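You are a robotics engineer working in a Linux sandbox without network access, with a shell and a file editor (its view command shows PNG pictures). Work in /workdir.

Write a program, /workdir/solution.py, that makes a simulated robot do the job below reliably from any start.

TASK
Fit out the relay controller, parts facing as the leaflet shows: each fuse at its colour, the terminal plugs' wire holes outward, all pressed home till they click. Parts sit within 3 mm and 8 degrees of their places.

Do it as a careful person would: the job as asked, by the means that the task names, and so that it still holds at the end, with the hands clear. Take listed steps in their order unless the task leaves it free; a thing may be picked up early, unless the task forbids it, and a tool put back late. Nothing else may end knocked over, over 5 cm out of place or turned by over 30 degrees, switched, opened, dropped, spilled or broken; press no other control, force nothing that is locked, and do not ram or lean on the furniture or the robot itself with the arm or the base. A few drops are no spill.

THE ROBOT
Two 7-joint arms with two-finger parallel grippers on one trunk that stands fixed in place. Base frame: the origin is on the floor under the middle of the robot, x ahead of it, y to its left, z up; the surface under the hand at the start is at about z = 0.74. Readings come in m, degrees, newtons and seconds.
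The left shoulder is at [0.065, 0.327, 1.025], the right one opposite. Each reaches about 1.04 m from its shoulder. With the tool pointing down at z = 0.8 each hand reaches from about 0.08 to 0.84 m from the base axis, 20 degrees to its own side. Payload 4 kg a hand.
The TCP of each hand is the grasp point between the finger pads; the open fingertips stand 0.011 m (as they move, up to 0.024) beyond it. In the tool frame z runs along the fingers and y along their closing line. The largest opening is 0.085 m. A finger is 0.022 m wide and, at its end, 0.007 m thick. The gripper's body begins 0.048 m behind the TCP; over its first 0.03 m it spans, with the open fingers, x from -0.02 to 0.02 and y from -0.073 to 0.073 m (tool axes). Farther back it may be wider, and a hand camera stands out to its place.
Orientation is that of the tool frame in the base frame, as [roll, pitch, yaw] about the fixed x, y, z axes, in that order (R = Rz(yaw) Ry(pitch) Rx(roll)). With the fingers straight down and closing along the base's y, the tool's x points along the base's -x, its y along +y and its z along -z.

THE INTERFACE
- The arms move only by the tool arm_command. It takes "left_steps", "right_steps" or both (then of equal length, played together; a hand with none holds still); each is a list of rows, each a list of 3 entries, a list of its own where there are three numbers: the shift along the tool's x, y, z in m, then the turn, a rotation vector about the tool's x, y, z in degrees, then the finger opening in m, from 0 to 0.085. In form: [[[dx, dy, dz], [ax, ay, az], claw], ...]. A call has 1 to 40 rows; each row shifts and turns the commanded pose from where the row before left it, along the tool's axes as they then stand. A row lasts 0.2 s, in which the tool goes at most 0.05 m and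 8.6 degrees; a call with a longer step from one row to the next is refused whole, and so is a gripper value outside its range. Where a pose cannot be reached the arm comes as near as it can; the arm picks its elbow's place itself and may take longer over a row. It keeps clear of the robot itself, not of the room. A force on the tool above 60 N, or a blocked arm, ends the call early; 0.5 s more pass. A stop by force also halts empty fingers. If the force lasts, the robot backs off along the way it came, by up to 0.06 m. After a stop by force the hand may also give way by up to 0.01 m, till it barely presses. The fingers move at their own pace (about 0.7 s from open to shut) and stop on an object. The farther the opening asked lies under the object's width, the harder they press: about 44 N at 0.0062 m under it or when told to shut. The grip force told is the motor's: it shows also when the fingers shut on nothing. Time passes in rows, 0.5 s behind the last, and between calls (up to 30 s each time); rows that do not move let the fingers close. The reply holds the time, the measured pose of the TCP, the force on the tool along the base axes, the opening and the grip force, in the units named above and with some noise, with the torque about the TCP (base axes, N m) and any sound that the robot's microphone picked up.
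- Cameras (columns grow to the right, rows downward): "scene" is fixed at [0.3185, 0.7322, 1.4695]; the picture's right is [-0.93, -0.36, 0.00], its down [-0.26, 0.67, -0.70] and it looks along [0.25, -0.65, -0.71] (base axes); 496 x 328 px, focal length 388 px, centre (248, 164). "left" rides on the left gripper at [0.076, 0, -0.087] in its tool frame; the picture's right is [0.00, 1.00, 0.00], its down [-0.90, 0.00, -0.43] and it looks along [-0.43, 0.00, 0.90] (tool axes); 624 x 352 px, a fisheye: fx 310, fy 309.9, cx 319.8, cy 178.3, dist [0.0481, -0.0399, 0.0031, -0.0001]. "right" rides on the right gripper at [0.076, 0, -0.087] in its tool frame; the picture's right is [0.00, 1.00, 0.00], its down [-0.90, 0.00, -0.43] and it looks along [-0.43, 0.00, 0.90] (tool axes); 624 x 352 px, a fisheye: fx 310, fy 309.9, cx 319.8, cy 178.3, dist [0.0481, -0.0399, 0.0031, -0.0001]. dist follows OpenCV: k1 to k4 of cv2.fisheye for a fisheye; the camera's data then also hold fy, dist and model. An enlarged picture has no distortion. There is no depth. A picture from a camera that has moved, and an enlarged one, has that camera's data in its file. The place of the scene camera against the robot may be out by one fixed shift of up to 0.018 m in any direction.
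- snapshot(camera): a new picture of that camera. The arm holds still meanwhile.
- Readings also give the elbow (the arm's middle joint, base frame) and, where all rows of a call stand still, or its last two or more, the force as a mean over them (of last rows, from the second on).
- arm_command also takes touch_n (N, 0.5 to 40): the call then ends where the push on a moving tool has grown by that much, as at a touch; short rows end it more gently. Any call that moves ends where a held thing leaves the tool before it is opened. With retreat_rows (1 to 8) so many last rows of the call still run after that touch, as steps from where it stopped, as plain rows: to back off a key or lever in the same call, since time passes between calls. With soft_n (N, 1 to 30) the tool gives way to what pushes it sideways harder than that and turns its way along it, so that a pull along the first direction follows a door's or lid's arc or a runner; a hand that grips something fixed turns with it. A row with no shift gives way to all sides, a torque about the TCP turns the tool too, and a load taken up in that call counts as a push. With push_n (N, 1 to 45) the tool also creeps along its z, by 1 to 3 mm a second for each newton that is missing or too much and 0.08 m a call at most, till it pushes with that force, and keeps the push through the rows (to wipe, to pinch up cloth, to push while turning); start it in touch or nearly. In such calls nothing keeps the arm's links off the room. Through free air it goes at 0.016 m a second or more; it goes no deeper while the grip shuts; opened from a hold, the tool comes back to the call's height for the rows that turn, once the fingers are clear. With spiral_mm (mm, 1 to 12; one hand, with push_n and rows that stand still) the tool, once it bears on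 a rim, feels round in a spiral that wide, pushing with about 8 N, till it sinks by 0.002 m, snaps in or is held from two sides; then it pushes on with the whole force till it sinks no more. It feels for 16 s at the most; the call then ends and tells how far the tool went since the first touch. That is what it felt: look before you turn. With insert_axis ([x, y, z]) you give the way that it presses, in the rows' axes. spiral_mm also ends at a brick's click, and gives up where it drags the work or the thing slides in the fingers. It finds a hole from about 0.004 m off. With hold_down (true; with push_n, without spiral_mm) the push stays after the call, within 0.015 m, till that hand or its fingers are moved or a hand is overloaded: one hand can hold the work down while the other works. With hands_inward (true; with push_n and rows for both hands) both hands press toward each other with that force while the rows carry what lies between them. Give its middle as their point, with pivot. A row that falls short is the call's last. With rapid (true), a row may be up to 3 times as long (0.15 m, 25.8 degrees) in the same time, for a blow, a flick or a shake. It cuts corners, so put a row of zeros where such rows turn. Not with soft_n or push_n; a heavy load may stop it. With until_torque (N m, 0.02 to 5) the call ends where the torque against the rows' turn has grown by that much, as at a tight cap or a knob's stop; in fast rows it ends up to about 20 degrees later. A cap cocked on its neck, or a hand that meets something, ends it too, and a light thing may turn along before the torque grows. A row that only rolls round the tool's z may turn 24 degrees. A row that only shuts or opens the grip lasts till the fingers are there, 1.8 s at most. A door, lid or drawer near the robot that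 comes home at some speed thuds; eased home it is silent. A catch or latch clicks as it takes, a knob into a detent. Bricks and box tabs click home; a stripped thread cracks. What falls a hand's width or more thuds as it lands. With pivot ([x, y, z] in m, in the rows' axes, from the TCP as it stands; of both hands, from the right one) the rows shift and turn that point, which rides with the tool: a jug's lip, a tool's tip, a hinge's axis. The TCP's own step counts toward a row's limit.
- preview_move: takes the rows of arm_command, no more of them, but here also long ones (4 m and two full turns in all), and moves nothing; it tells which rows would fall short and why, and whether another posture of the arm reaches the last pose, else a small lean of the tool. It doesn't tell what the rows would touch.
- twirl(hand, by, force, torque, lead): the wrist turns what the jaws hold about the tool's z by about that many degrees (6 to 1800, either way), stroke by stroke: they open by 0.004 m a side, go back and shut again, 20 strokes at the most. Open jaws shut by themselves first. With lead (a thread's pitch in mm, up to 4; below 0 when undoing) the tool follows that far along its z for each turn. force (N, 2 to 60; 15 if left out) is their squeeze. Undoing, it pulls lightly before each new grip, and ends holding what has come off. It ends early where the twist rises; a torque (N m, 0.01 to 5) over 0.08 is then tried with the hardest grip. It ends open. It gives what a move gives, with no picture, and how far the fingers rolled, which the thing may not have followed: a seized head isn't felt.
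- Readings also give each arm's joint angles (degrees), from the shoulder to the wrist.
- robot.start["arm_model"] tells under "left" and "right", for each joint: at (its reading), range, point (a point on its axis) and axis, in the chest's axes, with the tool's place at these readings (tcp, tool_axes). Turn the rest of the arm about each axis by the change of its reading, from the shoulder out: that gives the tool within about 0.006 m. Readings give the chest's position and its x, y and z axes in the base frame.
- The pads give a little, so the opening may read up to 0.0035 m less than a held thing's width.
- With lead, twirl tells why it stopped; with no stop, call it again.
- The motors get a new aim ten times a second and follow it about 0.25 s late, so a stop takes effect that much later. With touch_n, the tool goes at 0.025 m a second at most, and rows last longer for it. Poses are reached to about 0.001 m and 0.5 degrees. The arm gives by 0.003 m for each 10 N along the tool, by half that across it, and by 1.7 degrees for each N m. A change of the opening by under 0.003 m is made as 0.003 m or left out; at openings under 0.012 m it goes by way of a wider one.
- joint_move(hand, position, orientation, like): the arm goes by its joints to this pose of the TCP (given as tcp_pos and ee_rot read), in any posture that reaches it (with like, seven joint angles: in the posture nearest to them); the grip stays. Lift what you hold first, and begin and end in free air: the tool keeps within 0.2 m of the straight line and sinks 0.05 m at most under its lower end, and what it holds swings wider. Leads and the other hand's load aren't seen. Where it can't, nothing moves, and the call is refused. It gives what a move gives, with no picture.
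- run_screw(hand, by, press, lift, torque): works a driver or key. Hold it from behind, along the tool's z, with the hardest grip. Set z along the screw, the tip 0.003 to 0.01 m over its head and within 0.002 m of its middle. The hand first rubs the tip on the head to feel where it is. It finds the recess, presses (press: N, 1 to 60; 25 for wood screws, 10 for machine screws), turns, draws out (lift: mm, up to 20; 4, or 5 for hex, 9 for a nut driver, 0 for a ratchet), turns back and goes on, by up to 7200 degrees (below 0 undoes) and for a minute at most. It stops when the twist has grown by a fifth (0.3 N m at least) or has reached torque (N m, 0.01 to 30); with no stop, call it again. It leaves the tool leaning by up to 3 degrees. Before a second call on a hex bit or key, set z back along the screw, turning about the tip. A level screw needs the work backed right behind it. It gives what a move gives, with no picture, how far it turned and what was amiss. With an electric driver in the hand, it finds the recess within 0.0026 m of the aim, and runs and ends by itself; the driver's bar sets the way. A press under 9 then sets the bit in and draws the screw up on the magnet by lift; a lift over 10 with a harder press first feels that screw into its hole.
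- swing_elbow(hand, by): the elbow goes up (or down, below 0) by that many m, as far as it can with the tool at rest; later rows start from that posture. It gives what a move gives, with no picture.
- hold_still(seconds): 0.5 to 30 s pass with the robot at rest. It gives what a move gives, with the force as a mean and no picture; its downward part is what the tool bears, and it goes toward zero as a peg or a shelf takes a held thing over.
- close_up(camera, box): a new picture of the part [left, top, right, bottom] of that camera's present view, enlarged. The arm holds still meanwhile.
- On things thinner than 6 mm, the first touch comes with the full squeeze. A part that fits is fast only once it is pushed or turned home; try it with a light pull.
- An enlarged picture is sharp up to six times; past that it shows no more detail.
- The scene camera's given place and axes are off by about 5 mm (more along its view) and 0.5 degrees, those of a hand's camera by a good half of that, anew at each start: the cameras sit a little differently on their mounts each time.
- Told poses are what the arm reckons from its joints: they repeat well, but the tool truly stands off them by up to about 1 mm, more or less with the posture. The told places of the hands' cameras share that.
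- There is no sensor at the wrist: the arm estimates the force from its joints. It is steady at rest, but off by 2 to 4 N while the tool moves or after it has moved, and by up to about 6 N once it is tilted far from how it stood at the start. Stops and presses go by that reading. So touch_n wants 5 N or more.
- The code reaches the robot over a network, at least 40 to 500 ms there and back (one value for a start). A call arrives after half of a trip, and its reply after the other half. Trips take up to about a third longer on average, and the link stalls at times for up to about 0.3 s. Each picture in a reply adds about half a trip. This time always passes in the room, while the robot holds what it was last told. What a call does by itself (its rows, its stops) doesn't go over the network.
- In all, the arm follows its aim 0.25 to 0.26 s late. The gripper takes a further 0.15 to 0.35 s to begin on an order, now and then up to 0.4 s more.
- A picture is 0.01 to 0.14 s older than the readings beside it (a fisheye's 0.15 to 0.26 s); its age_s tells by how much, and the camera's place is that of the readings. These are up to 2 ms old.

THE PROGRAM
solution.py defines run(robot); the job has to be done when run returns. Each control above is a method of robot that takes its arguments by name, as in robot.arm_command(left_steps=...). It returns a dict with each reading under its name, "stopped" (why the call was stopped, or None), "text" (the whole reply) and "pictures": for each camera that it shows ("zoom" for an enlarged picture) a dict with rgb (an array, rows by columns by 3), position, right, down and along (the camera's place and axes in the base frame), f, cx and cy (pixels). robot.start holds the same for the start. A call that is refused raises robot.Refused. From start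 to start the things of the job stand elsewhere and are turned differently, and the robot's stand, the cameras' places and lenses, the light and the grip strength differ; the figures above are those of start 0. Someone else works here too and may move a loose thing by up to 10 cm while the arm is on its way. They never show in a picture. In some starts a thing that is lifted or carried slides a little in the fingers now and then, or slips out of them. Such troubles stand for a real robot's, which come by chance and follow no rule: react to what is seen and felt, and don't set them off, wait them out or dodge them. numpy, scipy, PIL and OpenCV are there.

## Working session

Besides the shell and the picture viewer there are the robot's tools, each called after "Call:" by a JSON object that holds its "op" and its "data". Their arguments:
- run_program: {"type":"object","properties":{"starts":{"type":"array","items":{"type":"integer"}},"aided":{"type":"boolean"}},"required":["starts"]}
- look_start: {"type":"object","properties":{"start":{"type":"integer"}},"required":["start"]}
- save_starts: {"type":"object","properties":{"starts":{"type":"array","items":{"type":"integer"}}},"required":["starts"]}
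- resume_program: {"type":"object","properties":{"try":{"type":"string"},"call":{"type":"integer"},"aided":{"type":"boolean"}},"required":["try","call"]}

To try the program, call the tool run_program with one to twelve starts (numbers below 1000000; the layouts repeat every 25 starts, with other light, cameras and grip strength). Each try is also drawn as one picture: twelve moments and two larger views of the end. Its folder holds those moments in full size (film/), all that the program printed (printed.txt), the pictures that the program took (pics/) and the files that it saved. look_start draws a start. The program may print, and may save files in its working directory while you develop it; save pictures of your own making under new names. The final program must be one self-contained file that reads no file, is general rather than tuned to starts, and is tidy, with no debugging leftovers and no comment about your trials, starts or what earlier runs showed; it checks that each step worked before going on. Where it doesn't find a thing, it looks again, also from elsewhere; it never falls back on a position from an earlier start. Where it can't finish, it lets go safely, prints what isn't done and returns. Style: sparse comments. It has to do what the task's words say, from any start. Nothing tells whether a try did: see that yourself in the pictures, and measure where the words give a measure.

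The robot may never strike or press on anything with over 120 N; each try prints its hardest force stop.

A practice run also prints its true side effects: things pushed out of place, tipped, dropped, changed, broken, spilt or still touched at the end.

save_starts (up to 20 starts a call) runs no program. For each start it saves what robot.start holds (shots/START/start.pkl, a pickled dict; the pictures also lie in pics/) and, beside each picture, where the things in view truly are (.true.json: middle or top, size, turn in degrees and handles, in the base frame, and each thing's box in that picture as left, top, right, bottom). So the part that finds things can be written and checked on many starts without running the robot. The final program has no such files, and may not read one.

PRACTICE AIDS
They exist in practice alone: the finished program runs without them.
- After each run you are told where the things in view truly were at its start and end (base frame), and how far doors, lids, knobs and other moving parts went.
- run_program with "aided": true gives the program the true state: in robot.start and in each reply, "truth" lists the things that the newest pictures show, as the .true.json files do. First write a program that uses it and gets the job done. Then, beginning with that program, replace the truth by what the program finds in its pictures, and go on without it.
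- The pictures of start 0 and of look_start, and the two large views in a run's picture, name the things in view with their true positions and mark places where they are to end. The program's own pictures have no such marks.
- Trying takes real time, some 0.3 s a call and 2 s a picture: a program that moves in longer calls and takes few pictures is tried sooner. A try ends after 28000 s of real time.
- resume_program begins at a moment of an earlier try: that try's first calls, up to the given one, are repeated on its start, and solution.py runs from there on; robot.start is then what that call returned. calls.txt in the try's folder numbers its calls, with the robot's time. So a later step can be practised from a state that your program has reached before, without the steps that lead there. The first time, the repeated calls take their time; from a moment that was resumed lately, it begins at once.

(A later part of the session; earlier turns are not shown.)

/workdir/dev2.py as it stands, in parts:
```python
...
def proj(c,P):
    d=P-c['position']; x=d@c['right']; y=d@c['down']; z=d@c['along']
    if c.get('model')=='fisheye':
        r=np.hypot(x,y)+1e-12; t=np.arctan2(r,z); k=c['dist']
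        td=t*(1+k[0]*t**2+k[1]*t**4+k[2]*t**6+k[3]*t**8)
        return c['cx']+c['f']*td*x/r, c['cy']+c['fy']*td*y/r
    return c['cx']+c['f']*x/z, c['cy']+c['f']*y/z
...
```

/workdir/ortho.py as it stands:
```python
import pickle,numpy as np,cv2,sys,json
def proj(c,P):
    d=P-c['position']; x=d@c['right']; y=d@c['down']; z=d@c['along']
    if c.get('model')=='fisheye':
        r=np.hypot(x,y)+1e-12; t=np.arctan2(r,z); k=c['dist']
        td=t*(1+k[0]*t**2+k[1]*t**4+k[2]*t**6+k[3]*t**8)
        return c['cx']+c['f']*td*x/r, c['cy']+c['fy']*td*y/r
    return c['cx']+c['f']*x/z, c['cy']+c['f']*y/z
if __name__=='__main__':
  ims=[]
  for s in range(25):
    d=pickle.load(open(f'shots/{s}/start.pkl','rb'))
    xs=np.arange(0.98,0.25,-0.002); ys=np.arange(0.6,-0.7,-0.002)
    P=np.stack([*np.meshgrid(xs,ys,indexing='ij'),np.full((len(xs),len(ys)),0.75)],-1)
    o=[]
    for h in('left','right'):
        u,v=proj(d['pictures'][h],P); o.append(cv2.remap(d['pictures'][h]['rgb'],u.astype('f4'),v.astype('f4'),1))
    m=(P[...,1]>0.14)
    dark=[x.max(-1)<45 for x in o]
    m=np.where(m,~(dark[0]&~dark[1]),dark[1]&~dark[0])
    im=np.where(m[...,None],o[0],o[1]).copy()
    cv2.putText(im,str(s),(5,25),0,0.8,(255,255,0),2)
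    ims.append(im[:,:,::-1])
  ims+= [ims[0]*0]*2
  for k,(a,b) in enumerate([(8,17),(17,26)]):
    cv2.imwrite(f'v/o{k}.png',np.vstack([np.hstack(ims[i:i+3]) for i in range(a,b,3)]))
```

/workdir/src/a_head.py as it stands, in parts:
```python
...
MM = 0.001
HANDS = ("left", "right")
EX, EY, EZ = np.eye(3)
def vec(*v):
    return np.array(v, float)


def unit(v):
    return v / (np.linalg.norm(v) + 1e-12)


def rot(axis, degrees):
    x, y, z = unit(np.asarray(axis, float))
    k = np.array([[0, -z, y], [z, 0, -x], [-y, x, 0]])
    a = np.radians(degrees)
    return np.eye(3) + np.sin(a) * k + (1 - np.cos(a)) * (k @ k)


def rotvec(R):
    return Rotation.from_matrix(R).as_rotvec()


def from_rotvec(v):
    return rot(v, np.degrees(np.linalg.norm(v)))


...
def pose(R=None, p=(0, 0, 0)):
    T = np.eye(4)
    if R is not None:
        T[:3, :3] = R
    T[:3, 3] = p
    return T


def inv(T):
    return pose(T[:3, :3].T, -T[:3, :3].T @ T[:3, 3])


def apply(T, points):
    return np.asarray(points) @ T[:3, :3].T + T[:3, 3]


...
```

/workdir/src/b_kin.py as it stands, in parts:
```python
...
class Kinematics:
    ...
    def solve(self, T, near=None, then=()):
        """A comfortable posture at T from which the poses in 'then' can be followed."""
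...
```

View /workdir/v/a.png

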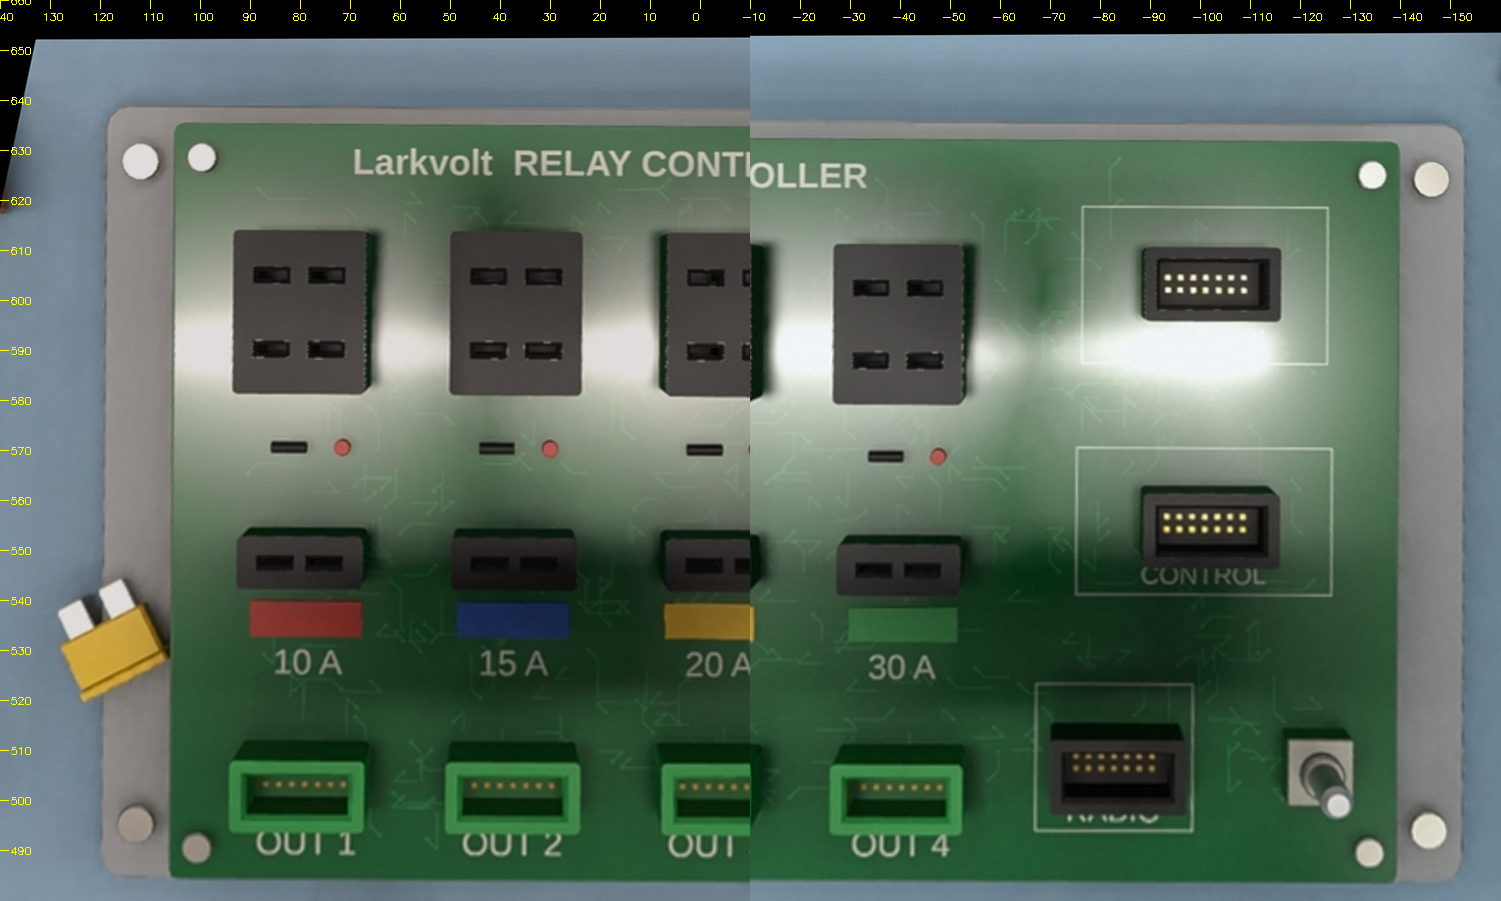

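```bash
cd /workdir; cat > src/c_vision.py <<'E'

# ---------------------------------------------------------------- pictures and shapes

def sample(image, uv):
    flat = np.asarray(uv, np.float32).reshape(-1, 2)
    padded = np.zeros((-(-len(flat) // 512) * 512 or 512, 2), np.float32)
    padded[:len(flat)] = flat
    out = cv2.remap(image, padded.reshape(-1, 512, 2), None, cv2.INTER_LINEAR, borderMode=cv2.BORDER_REPLICATE)
    return out.reshape(len(padded), -1)[:len(flat)].reshape(np.shape(uv)[:-1] + image.shape[2:])


def camera_pose(picture):
    R = np.stack([picture["right"], picture["down"], picture["along"]], 1)
    return pose(Rotation.from_matrix(R).as_matrix(), picture["position"])


class Lens:
    def __init__(self, picture):
        self.f = vec(picture["f"], picture.get("fy", picture["f"]))
        self.centre = vec(picture["cx"], picture["cy"]) - 0.5
        self.bend = picture["dist"] if picture.get("model") == "fisheye" else None
        self.size = vec(*picture["rgb"].shape[1::-1])

    def bent(self, t):
        return t * np.polyval(np.r_[self.bend[::-1], 1.0], t * t)

    def project(self, p):
        if self.bend is None:
            return self.centre + self.f * p[..., :2] / np.maximum(p[..., 2:], 1e-3)
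        r = np.hypot(p[..., :1], p[..., 1:2]) + 1e-12
        return self.centre + self.f * p[..., :2] / r * self.bent(np.minimum(np.arctan2(r, p[..., 2:]), 1.35))

    def rays(self, uv):
        m = (np.asarray(uv, float) - self.centre) / self.f
        if self.bend is None:
            d = np.concatenate([m, np.ones_like(m[..., :1])], -1)
            return d / np.linalg.norm(d, axis=-1, keepdims=True)
        r = np.hypot(m[..., :1], m[..., 1:]) + 1e-12
        grid = np.linspace(0, 1.35, 600)
        t = np.interp(r, self.bent(grid), grid)
        return np.concatenate([m / r * np.sin(t), np.cos(t)], -1)

    def shows(self, uv, border=3):
        return ((uv >= border) & (uv <= self.size - 1 - border)).all(-1)


class View:
    """A picture with its camera's pose T and the solids that ride in front of that camera."""

    def __init__(self, picture, correction=np.eye(4)):
        self.lens = Lens(picture)
        self.told = camera_pose(picture)
        self.T = self.told @ correction
        self.rgb = picture["rgb"]
        self.tone = np.log(cv2.GaussianBlur(self.rgb.astype(np.float32), (0, 0), 0.8) + 12)
        self.screens = []

    def project(self, points):
        return self.lens.project(apply(inv(self.T), points))

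    def rays(self, uv):
        return self.lens.rays(uv) @ self.T[:3, :3].T

    def on_level(self, uv, z):
        d = self.rays(uv)
        return self.T[:3, 3] + d * ((z - self.T[2, 3]) / np.minimum(d[..., 2:], -1e-3))

    def scale(self, point):
        """Pixels to a metre at that point."""
        p = apply(inv(self.T), point)
        return self.lens.f[0] / (p[2] if self.lens.bend is None else np.linalg.norm(p))


def pierce(origins, directions, boxes):
    """Where along each ray it enters each box; inf for a miss."""
    slope = 1 / np.where(np.abs(directions) < 1e-9, 1e-9, directions)[:, None]
    origins = np.broadcast_to(origins, directions.shape)[:, None]
    a, b = (boxes[:, 0] - origins) * slope, (boxes[:, 1] - origins) * slope
    enter, leave = np.minimum(a, b).max(2), np.maximum(a, b).min(2)
    return np.where((enter < leave) & (leave > 0), enter, np.inf)


def hidden(points, eye, screens):
    out = np.zeros(len(points), bool)
    for T, boxes in screens:
        local = apply(inv(T), points)
        out |= (pierce(local, apply(inv(T), eye) - local, boxes) < 1).any(1)
    return out


def corners(boxes):
    pick = np.array([[i, j, k] for i in (0, 1) for j in (0, 1) for k in (0, 1)])
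    return boxes[:, pick, np.arange(3)]


def block(stuff, size, z, at=(0, 0), bevel=0.0):
    """A box, or with one number for its size an upright cylinder; all in mm."""
    return stuff, size, z, at, bevel


class Shape:
    """Solids and flat marks (rectangles: centre, two half sides), with points along their edges."""

    def __init__(self, blocks, marks=(), spacing=1.2):
        self.stuffs = [b[0] for b in blocks]
        self.round = np.array([np.isscalar(b[1]) for b in blocks])
        halves = [np.broadcast_to(b[1], 2) / 2 for b in blocks]
        self.boxes = MM * np.array([[[*(b[3] - h), b[2][0]], [*(b[3] + h), b[2][1]]] for b, h in zip(blocks, halves)])
        self.cores = self.boxes.copy()
        lines = []
        for i, (lo, hi) in enumerate(self.boxes):
            bevel = blocks[i][4] * MM
            lines += self.cylinder_lines(lo, hi, bevel) if self.round[i] else self.box_lines(lo, hi, bevel)
            trim = np.minimum(0.1 * MM + 0.45 * bevel, (hi - lo) / 3)
            trim[:2] += 0.15 * (hi - lo)[:2] * self.round[i]
            self.cores[i] += [trim, -trim]
        for centre, u, v in MM * np.array(marks, float).reshape(-1, 3, 3):
            n = unit(np.cross(u, v))
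            lines += [(centre + s * a - b, centre + s * a + b, n, n, 0.0, 0) for a, b in ((u, v), (v, u)) for s in (1, -1)]
        self.start, self.end, self.n1, self.n2, self.radius, self.flank = (np.array(c) for c in zip(*lines))
        counts = np.maximum(1, np.linalg.norm(self.end - self.start, axis=1) / (spacing * MM)).astype(int)
        self.line = np.repeat(np.arange(len(counts)), counts)
        self.share = np.concatenate([(np.arange(n) + 0.75) / (n + 0.5) for n in counts])[:, None]
        self.corners = corners(self.boxes).reshape(-1, 3)
        self.lo, self.hi = self.corners.min(0), self.corners.max(0)
        self.middle = (self.lo + self.hi) / 2
        self.reach = np.linalg.norm(self.hi - self.lo) / 2

    @staticmethod
    def box_lines(lo, hi, bevel):
        centre, half, lines = (lo + hi) / 2, (hi - lo) / 2 - bevel, []
        for k in range(3):
            d, a, b = np.roll(np.eye(3), -k, 0)
            for n1, n2 in ((a, b), (a, -b), (-a, b), (-a, -b)):
                mid = centre + half * (n1 + n2)
                lines.append((mid - half * d, mid + half * d, n1, n2, bevel, 0))
        return lines

    @staticmethod
    def cylinder_lines(lo, hi, bevel):
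        centre, half = (lo + hi) / 2, (hi - lo) / 2
        lines = [(centre - half * EZ, centre + half * EZ, EX, EX, half[0], s) for s in (1, -1)]
        n = int(np.clip(half[0] * 4000, 10, 36))
        for a in np.arange(n) * 2 * np.pi / n:
            out = vec(np.cos(a), np.sin(a), 0)
            for up in (EZ, -EZ):
                mid, along = centre + (half - bevel) * (out + up), np.cross(EZ, out) * 0.2 * MM
                lines.append((mid - along, mid + along, out, up, bevel, 0))
        return lines

    def outline(self, eye, line, share):
        """Edge points as seen from eye, their directions, and which of them face it."""
        a, b, n1, n2, flank = self.start[line], self.end[line], self.n1[line], self.n2[line], self.flank[line]
        p = a + share * (b - a)
        d = (b - a) / np.linalg.norm(b - a, axis=1, keepdims=True)
        sight = (eye - p) / np.linalg.norm(eye - p, axis=1, keepdims=True)
        c1, c2 = (sight * n1).sum(1), (sight * n2).sum(1)
        across = np.cross(d, sight)
        across /= np.linalg.norm(across, axis=1, keepdims=True) + 1e-9
        across *= np.where(flank != 0, flank, np.sign((across * (n1 + n2)).sum(1)))[:, None]
        crease = (np.minimum(c1, c2) > 0) & (flank == 0)
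        p = p + self.radius[line, None] * np.where(crease[:, None], (n1 + n2) * 0.7071, across)
        facing = (flank != 0) | np.where(crease, np.minimum(c1, c2) > 0.12, np.maximum(c1, c2) > 0.02)
        return p, d, facing & (np.abs((d * sight).sum(1)) < 0.97), crease

    def paint(self, T, view, step):
        """Index of the solid that each step-th pixel shows; -1 for none."""
        canvas = np.full((view.lens.size[::-1] // step).astype(int), -1, np.int16)
        uv = (view.project(apply(T, corners(self.boxes))) + 0.5) / step - 0.5
        eye = apply(inv(T), view.T[:3, 3])
        away = np.maximum(self.boxes[:, 0] - eye, eye - self.boxes[:, 1])
        apart = self.boxes[:, None, 0] >= self.boxes[None, :, 1] - 1e-5
        before = (apart & (eye > self.boxes[:, None, 0])).any(2) | (apart & (eye < self.boxes[None, :, 1])).any(2).T
        for i in np.lexsort((-np.linalg.norm(np.maximum(away, 0), axis=1), before.sum(1) - before.sum(0))):
            hull = cv2.convexHull(np.clip(uv[i] * 16, -3e5, 3e5).round().astype(np.int32))
            cv2.fillConvexPoly(canvas, hull, int(i), cv2.LINE_8, 4)
        return canvas


class Edges:
    """The edges in one picture that lie near those of a posed shape."""

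    def __init__(self, shape, T, view, reach, screens=(), every=1):
        line, share = shape.line[::every], shape.share[::every]
        eye = view.T[:3, 3]
        local = apply(inv(T), eye)
        p, d, seen, crease = shape.outline(local, line, share)
        uv = view.project(apply(T, p))
        i = np.flatnonzero(seen & view.lens.shows(uv))
        i = i[~(pierce(p[i], local - p[i], shape.cores) < 1).any(1)]
        self.due = len(i)
        i = i[~hidden(apply(T, p[i]), eye, [*screens, *view.screens])]
        self.line, self.share, self.points, self.crease, uv = line[i], share[i], p[i], crease[i], uv[i]
        along = view.project(apply(T, p[i] + d[i] * 1e-4)) - uv
        along /= np.linalg.norm(along, axis=1, keepdims=True) + 1e-12
        self.normal = along[:, ::-1] * vec(-1, 1)
        self.scale = view.scale(apply(T, p[i].mean(0) if len(i) else shape.middle))
        pixels = max(2.0, reach * self.scale)
        pitch = max(0.7, pixels / 12)
        t = np.arange(-np.ceil(pixels / pitch) - 3, np.ceil(pixels / pitch) + 4) * pitch
        spread = vec(-1, -0.5, 0, 0.5, 1) * max(1.0, 0.45 * MM * self.scale)
        grid = uv[:, None, None] + t[:, None, None] * self.normal[:, None, None] + spread[:, None] * along[:, None, None]
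        profile = sample(view.tone, grid).mean(2)
        change = ndimage.gaussian_filter1d(profile, max(0.8, 0.08 * MM * self.scale / pitch), axis=1, order=1)
        shade = change.mean(2, keepdims=True)
        force = np.linalg.norm(change - 0.6 * shade, axis=2)[:, 2:-2] * max(2.0, 0.3 * MM * self.scale / pitch)
        t = t[2:-2]
        peak = (force[:, 1:-1] >= force[:, :-2]) & (force[:, 1:-1] > force[:, 2:])
        merit = peak * np.tanh(force[:, 1:-1] / 0.25) * np.exp(-(t[1:-1] / pixels) ** 2)
        k, rows = merit.argmax(1) + 1, np.arange(len(i))
        a, b, c = force[rows, k - 1], force[rows, k], force[rows, k + 1]
        offset = t[k] + pitch * np.clip((a - c) / (2 * np.minimum(a - 2 * b + c, -1e-9)), -1, 1)
        self.found = uv + offset[:, None] * self.normal
        self.weight = peak[rows, k - 1] * np.clip((b - 0.012) / 0.06, 0, 1) * np.where(self.crease, 0.6, 1.0)
        self.miss = offset / self.scale

    def errors(self, lens, T):
        """Distances in m; T takes the shape's frame to the camera's."""
        return ((lens.project(apply(T, self.points)) - self.found) * self.normal).sum(1) / self.scale

    def hits(self, within):
        return self.weight / np.where(self.crease, 0.6, 1.0) * np.exp(-(self.miss / within) ** 2)


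def nudge(x):
    return pose(from_rotvec(x[3:6]), x[:3])


def descend(errors, weights, width, priors, count, rounds=3):
    """Gauss-Newton steps that discount errors beyond width; priors are in units of their spread."""
    x = np.zeros(count)
    both = lambda v: np.r_[errors(v) / width, priors(v)]
    first = both(x)
    J = np.stack([(both(1e-5 * e) - first) / 1e-5 for e in np.eye(count)], 1)
    for _ in range(rounds):
        r = first + J @ x
        w = np.ones(len(r))
        w[:len(weights)] = weights / (1 + r[:len(weights)] ** 2) ** 2
        x = x - np.linalg.solve((J.T * w) @ J + 1e-3 * np.eye(count), (J.T * w) @ r)
    return x

E
cat > fitm.py <<'E'
import glob,pickle,sys
for f in ['a_head','b_kin','c_vision']: exec(open(f'/workdir/src/{f}.py').read())
np.set_printoptions(precision=2,suppress=True,linewidth=170)
def load(f):
    c=pickle.load(open(f[:-4]+'.pkl','rb')); c['rgb']=cv2.imread(f[:-4]+'.png')[:,:,::-1].copy(); return c
def draw(view,shape,T,screens=(),im=None,col=(255,0,255),reach=0.0005):
    im=view.rgb.copy() if im is None else im
    e=Edges(shape,T,view,reach,screens)
    for u,w in zip(view.project(apply(T,e.points)),e.hits(0.00025)):
        cv2.circle(im,tuple((u*16).round().astype(int)),16,col if w>0.4 else (255,255,0),-1,cv2.LINE_AA,4)
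    return im
def sheet(ims,out,cols=3,s=1.0):
    ims=[cv2.resize(i,None,fx=s,fy=s,interpolation=cv2.INTER_AREA) for i in ims]
    h=max(i.shape[0] for i in ims); w=max(i.shape[1] for i in ims)
    M=np.zeros((h*-(-len(ims)//cols),w*cols,3),np.uint8)
    for k,i in enumerate(ims): M[k//cols*h:k//cols*h+i.shape[0],k%cols*w:k%cols*w+i.shape[1]]=i
    cv2.imwrite(out,M[:,:,::-1])
def fit(build,dims,poses,pics,which,corr,free_corr=True,reaches=(3,3,2,2,1,1,.6,.6,.4,.4,.3),fixed=(),nuis=0.0004,nrot=0.001,screens=None,verbose=True,prior=None):
    """pics: list of pictures; which: index of pose for each; corr: dict hand->4x4"""
    keys=[k for k in dims if k not in fixed]; dims=dict(dims); d0=dict(dims)
    views=[View(p) for p in pics]; N=[np.eye(4) for p in pics]; corr=dict(corr); poses=list(poses)
    nk,npz,nv=len(keys),len(poses),len(pics)
    for it,reach in enumerate(reaches):
        sh=build(dims)
        for v,p,n in zip(views,pics,N): v.T=v.told@corr[p['hand']]@n
        E=[Edges(sh,poses[w],v,reach*MM,screens[w] if screens else ()) for v,w in zip(views,which)]
        cache={}
        def unpack(x):
            return x[:nk],x[nk:nk+6*npz].reshape(-1,6),x[nk+6*npz:nk+6*npz+12].reshape(2,6),x[nk+6*npz+12:].reshape(-1,6)
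        def errors(x):
            d,xp,xc,xn=unpack(x); key=d.tobytes()
            if key not in cache:
                s=build({**dims,**{k:dims[k]+v*1000 for k,v in zip(keys,d)}})
                cache[key]=[s.outline(apply(inv(poses[w]),v.T[:3,3]),e.line,e.share)[0] for e,v,w in zip(E,views,which)]
            out=[]
            for i,(e,v,w,p) in enumerate(zip(E,views,which,pics)):
                e.points=cache[key][i]
                C=v.told@corr[p['hand']]@nudge(xc[HANDS.index(p['hand'])])@N[i]@nudge(xn[i])
                out.append(e.errors(v.lens,inv(C)@poses[w]@nudge(xp[w])))
            return np.concatenate(out)
        def priors(x):
            d,xp,xc,xn=unpack(x)
            out=[(d+np.array([(dims[k]-d0[k])*MM for k in keys]))/(0.002 if it>1 else 1e-5),(xc/(vec(*[.004]*3,*[.008]*3) if free_corr else 1e-7)).ravel()]
            for n,xx in zip(N,xn):
                out.append((np.r_[n[:3,3],rotvec(n[:3,:3])]+xx)/vec(*[nuis]*3,*[nrot]*3))
            if prior: out.append(prior([P@nudge(y) for P,y in zip(poses,xp)],{**dims,**{k:dims[k]+v*1000 for k,v in zip(keys,d)}}))
            return np.concatenate(out)
        x=descend(errors,np.concatenate([e.weight for e in E]),reach*MM*0.45,priors,nk+6*npz+12+6*nv,4)
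        d,xp,xc,xn=unpack(x)
        for k,v in zip(keys,d): dims[k]+=v*1000
        poses=[P@nudge(y) for P,y in zip(poses,xp)]
        for h,y in zip(HANDS,xc): corr[h]=corr[h]@nudge(y)
        N=[n@nudge(y) for n,y in zip(N,xn)]
    sh=build(dims)
    for v,p,n in zip(views,pics,N): v.T=v.told@corr[p['hand']]@n
    if verbose:
        print({k:round(float(v),2) for k,v in dims.items()})
        for P in poses: print('pose',P[:3,3]*1000,Rotation.from_matrix(P[:3,:3]).as_euler('xyz',degrees=True))
        if free_corr:
            for h in HANDS: print(h,corr[h][:3,3]*1000,np.degrees(rotvec(corr[h][:3,:3])))
        for v,w,n in zip(views,which,N):
            e=Edges(sh,poses[w],v,0.0005); print('  view',n[:3,3]*1000,np.degrees(rotvec(n[:3,:3])),len(e.miss),round(e.hits(.00025).mean(),2),round(np.median(np.abs(e.miss[e.weight>.3]))*1000,3))
    return dims,poses,corr,views,sh
E
cat > fit_board.py <<'E'
exec(open('fitm.py').read())
def flat(x,y,z,w,h): return ((x,y,z),(w/2,0,0),(0,h/2,0))
def build(d):
    g=lambda *k:[d[i] for i in k]
    B=[block('plate',g('plw','plh'),(d['plz']-3,d['plz']),g('plx','ply')),block('pcb',g('w','h'),(-1.6,0))]
    M=[]
    for i in range(4):
        x=d['x0']+i*d['dx']
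        B+=[block('k',g('rw','rh'),(0,d['rz']),(x,d['ry']),0.3),block('k',g('fw','fh'),(0,d['fz']),(x,d['fy']),0.3),block('g',g('pw','ph'),(0,d['pz']),(x,d['py']),0.3)]
        M+=[flat(x,d['ly'],0,*g('lw','lh')),flat(x,d['py'],d['pz'],*g('piw','pih'))]
        M+=[flat(x+s*d['fsx'],d['fy'],d['fz'],*g('fsw','fsh')) for s in(1,-1)]
        M+=[flat(x+s*d['rsx'],d['ry']+t*d['rsy'],d['rz'],*g('rsw','rsh')) for s in(1,-1) for t in (1,-1)]
    for k in 'dcr':
        B.append(block('k',g(k+'mw',k+'mh'),(0,d[k+'mz']),g(k+'mx',k+'my'),0.3)); M.append(flat(*g(k+'mx',k+'my',k+'mz',k+'miw',k+'mih')))
    B+=[block('m',g('ew','eh'),(0,d['ez']),g('ex','ey'),0.2),block('m',d['sd'],(d['ez'],d['sz']),g('ex','ey'),0.3)]
    return Shape(B,M,2.0)
dims=dict(plw=285,plh=160,plz=-10,plx=0,ply=0,w=240,h=146,x0=-95,dx=41,rw=25,rh=31,rz=11,ry=38,fw=24,fh=10,fz=8,fy=-8,pw=25,ph=13,pz=9,py=-53,ly=-22.5,lw=22,lh=7,piw=20,pih=8.5,fsx=4.7,fsw=7,fsh=2.6,rsx=5.2,rsy=7,rsw=7.2,rsh=2.6,
 dmw=25,dmh=13,dmz=8,dmx=83,dmy=46,dmiw=20,dmih=8.5,cmw=25,cmh=13,cmz=8,cmx=83,cmy=0,cmiw=20,cmih=8.5,rmw=25,rmh=13,rmz=8,rmx=65,rmy=-48,rmiw=20,rmih=8.5,ew=12,eh=12,ez=6,ex=105,ey=-48,sd=6,sz=20)
if __name__=='__main__':
  pics=[load(f) for f in sorted(glob.glob('runs/006_start0/z_*board?.pkl'))]
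  T=pose(rot(EZ,-90.2),(0.5585,-0.016,0.7535))
  dims,poses,corr,views,sh=fit(build,dims,[T],pics,[0]*len(pics),{h:np.eye(4) for h in HANDS},reaches=(4,3,3,2,2,1.5,1,1,.7,.7,.5,.5),prior=lambda P,d:P[0][:2,2]/1e-4)
  pickle.dump((dims,poses,corr),open('board_fit.pkl','wb'))
  sheet([draw(views[i],sh,poses[0]) for i in (0,3,4,6,9,10)],'v/a.png')
E
time python3 fit_board.py
```

```text
{'plw': 281.56, 'plh': 156.01, 'plz': -10.88, 'plx': 1.81, 'ply': 0.1, 'w': 235.45, 'h': 146.09, 'x0': -91.67, 'dx': 40.03, 'rw': 24.51, 'rh': 30.27, 'rz': 10.54, 'ry': 37.21, 'fw': 23.49, 'fh': 9.8, 'fz': 8.08, 'fy': -9.74, 'pw': 25.14, 'ph': 13.25, 'pz': 9.47, 'py': -52.69, 'ly': -22.41, 'lw': 21.94, 'lh': 7.09, 'piw': 18.5, 'pih': 6.33, 'fsx': 4.59, 'fsw': 6.87, 'fsh': 2.72, 'rsx': 5.07, 'rsy': 6.84, 'rsw': 6.62, 'rsh': 2.79, 'dmw': 27.77, 'dmh': 13.96, 'dmz': 9.2, 'dmx': 82.08, 'dmy': 45.0, 'dmiw': 17.97, 'dmih': 9.55, 'cmw': 26.23, 'cmh': 11.75, 'cmz': 8.2, 'cmx': 83.64, 'cmy': -1.04, 'cmiw': 16.99, 'cmih': 8.07, 'rmw': 24.04, 'rmh': 11.99, 'rmz': 8.33, 'rmx': 66.08, 'rmy': -47.59, 'rmiw': 17.52, 'rmih': 9.47, 'ew': 12.68, 'eh': 13.22, 'ez': 6.19, 'ex': 104.87, 'ey': -48.53, 'sd': 6.0, 'sz': 19.21}
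pose [559.49 -15.12 752.6 ] [ -0.    -0.   -90.38]
left [ 1.23 -2.02  5.51] [-0.03 -0.02 -0.02]
right [ 1.31 -0.55  1.63] [0.1  0.04 0.14]
  view [-0.1  -0.18  0.05] [-0.03  0.09  0.06] 1413 0.64 0.107
  view [0.38 0.19 0.37] [-0.08 -0.05 -0.03] 1296 0.67 0.081
  view [-0.59 -0.07 -0.11] [0.07 0.13 0.06] 1813 0.52 0.135
  view [-0.41 -0.    0.21] [-0.05 -0.02 -0.01] 1539 0.64 0.114
  view [ 0.54 -0.09 -0.23] [ 0.02 -0.01 -0.03] 1692 0.6 0.103
  view [ 0.18  0.15 -0.29] [ 0.08 -0.14 -0.06] 1802 0.63 0.103
  view [-0.55  0.59  0.08] [-0.09 -0.01 -0.04] 1346 0.16 0.194
  view [0.64 0.63 0.15] [ 0.02 -0.03  0.02] 1818 0.27 0.185
  view [-0.28 -0.08  0.46] [-0.01  0.02  0.01] 1214 0.38 0.101
  view [ 0.45 -0.63 -0.25] [-0.06  0.04 -0.01] 1429 0.57 0.138
  view [-0.22 -0.23  0.07] [ 0.01 -0.04 -0.04] 1602 0.15 0.252
  view [-0.03 -0.27 -0.52] [0.12 0.01 0.06] 1768 0.29 0.118
real	0m14.633s
user	0m16.418s
sys	0m0.372s
```

View /workdir/v/a.png

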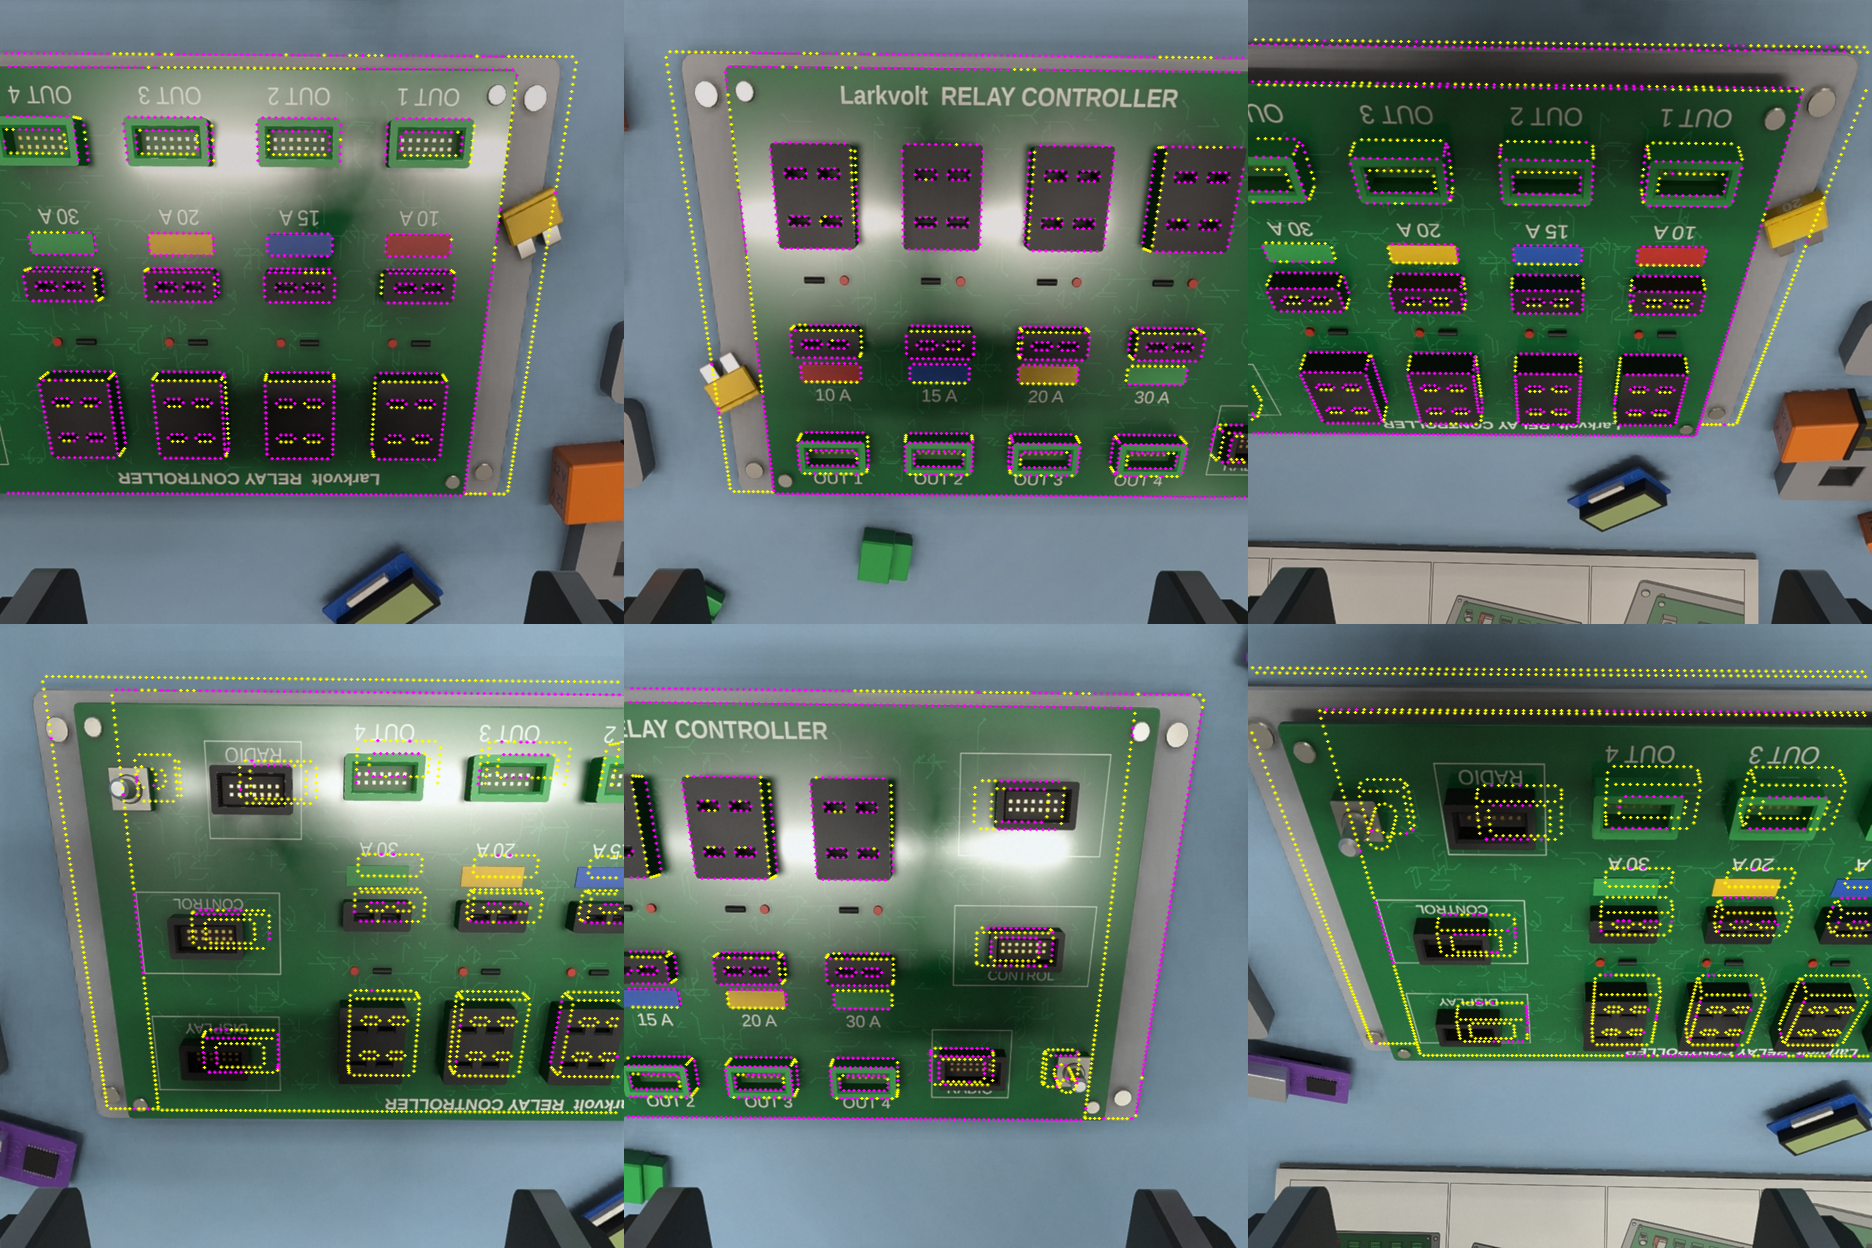

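```bash
cd /workdir; cat >> src/c_vision.py <<'E'

def slide(shape, T, view, radius, screens=()):
    """The shift across the line of sight that lays the shape's edges best on the picture's."""
    edges = Edges(shape, T, view, MM, screens, every=1 + len(shape.line) // 1500)
    if len(edges.points) < 8:
        return np.zeros(3)
    points, step = apply(T, edges.points), max(radius / 11, 0.4 * MM)
    tone = cv2.GaussianBlur(view.tone - 0.6 * view.tone.mean(2, keepdims=True), (0, 0), 0.6 * step * edges.scale)
    gx, gy = (cv2.Sobel(tone, -1, *d) * step * edges.scale / 8 for d in ((1, 0), (0, 1)))
    tensor = np.stack([(gx * gx).sum(2), 2 * (gx * gy).sum(2), (gy * gy).sum(2)], -1)
    a, b = (g.ravel() * step for g in np.mgrid[-11:12, -11:12])
    shifts = np.outer(a, view.T[:3, 0]) + np.outer(b, view.T[:3, 1])
    nx, ny = edges.normal.T
    force = (sample(tensor, view.project(points + shifts[:, None])) * np.stack([nx * nx, nx * ny, ny * ny], 1)).sum(2)
    return shifts[np.tanh(np.sqrt(np.maximum(force, 0)) / 0.08).mean(1).argmax()]

E
cat > fit_board2.py <<'E'
exec(open('fit_board.py').read().split("if __name__")[0])
d,poses,corr=pickle.load(open('board_fit.pkl','rb'))
d=dict(dims,**{k:v for k,v in d.items() if k[0] in 'rfl' and k[1]!='m' or k in('dx','py','pw','ph','pz')})
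d.update(w=240,x0=-94,plw=275,piw=20.5,pih=9,dmx=86.5,cmx=86.5,rmx=66,ex=107,dmy=46,cmy=0)
T=poses[0]@pose(None,(2.3*MM,0,0))
pics=[load(f) for f in sorted(glob.glob('runs/006_start0/z_*board?.pkl'))]
sh=build(d)
v=View(pics[6]); s=slide(sh,T,v,0.012); print(s*1000)
corr['right']=pose(None,-v.T[:3,:3].T@s)
left=[k for k in d if k[1:2]=='m' or k[0] in 'es' or k in('w','plw','plx','x0')]
d,poses,corr,views,sh=fit(build,d,[T],pics,[0]*len(pics),corr,reaches=(4,3,3,2,2,1.5,1,1),prior=lambda P,d:P[0][:2,2]/1e-4,fixed=list(d),verbose=False)
print(corr)
ims=[]
from t_orth import orth
for i,z in((9,0),(6,0),(9,0.009),(6,0.009)):
    v=views[i]
    X,Y=np.meshgrid(np.arange(50,150,0.125),np.arange(85,-85,-0.125))
    im=sample(v.rgb,v.project(apply(poses[0],np.stack([X*MM,Y*MM,X*0+z],-1)))).copy()
    for k in range(50,150,10): cv2.line(im,((k-50)*8,0),((k-50)*8,1360),(255,255,0),1); cv2.putText(im,str(k),((k-50)*8,12),0,0.5,(255,255,0),1)
    for k in range(-80,90,10): cv2.line(im,(0,(85-k)*8),(800,(85-k)*8),(255,255,0),1); cv2.putText(im,str(k),(0,(85-k)*8),0,0.5,(255,255,0),1)
    ims.append(im)
sheet(ims,'v/a.png',4,0.6)
pickle.dump((d,poses,corr),open('board_fit2.pkl','wb'))
E
time python3 fit_board2.py
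```

```text
[ 2.97 -5.45  1.4 ]
{'left': array([[ 1.  ,  0.01,  0.  ,  0.  ],
       [-0.01,  1.  ,  0.  , -0.  ],
       [-0.  , -0.  ,  1.  ,  0.  ],
       [ 0.  ,  0.  ,  0.  ,  1.  ]]), 'right': array([[ 1.,  0.,  0.,  0.],
       [-0.,  1., -0., -0.],
       [-0.,  0.,  1., -0.],
       [ 0.,  0.,  0.,  1.]])}
real	0m4.607s
user	0m5.790s
sys	0m0.251s
```

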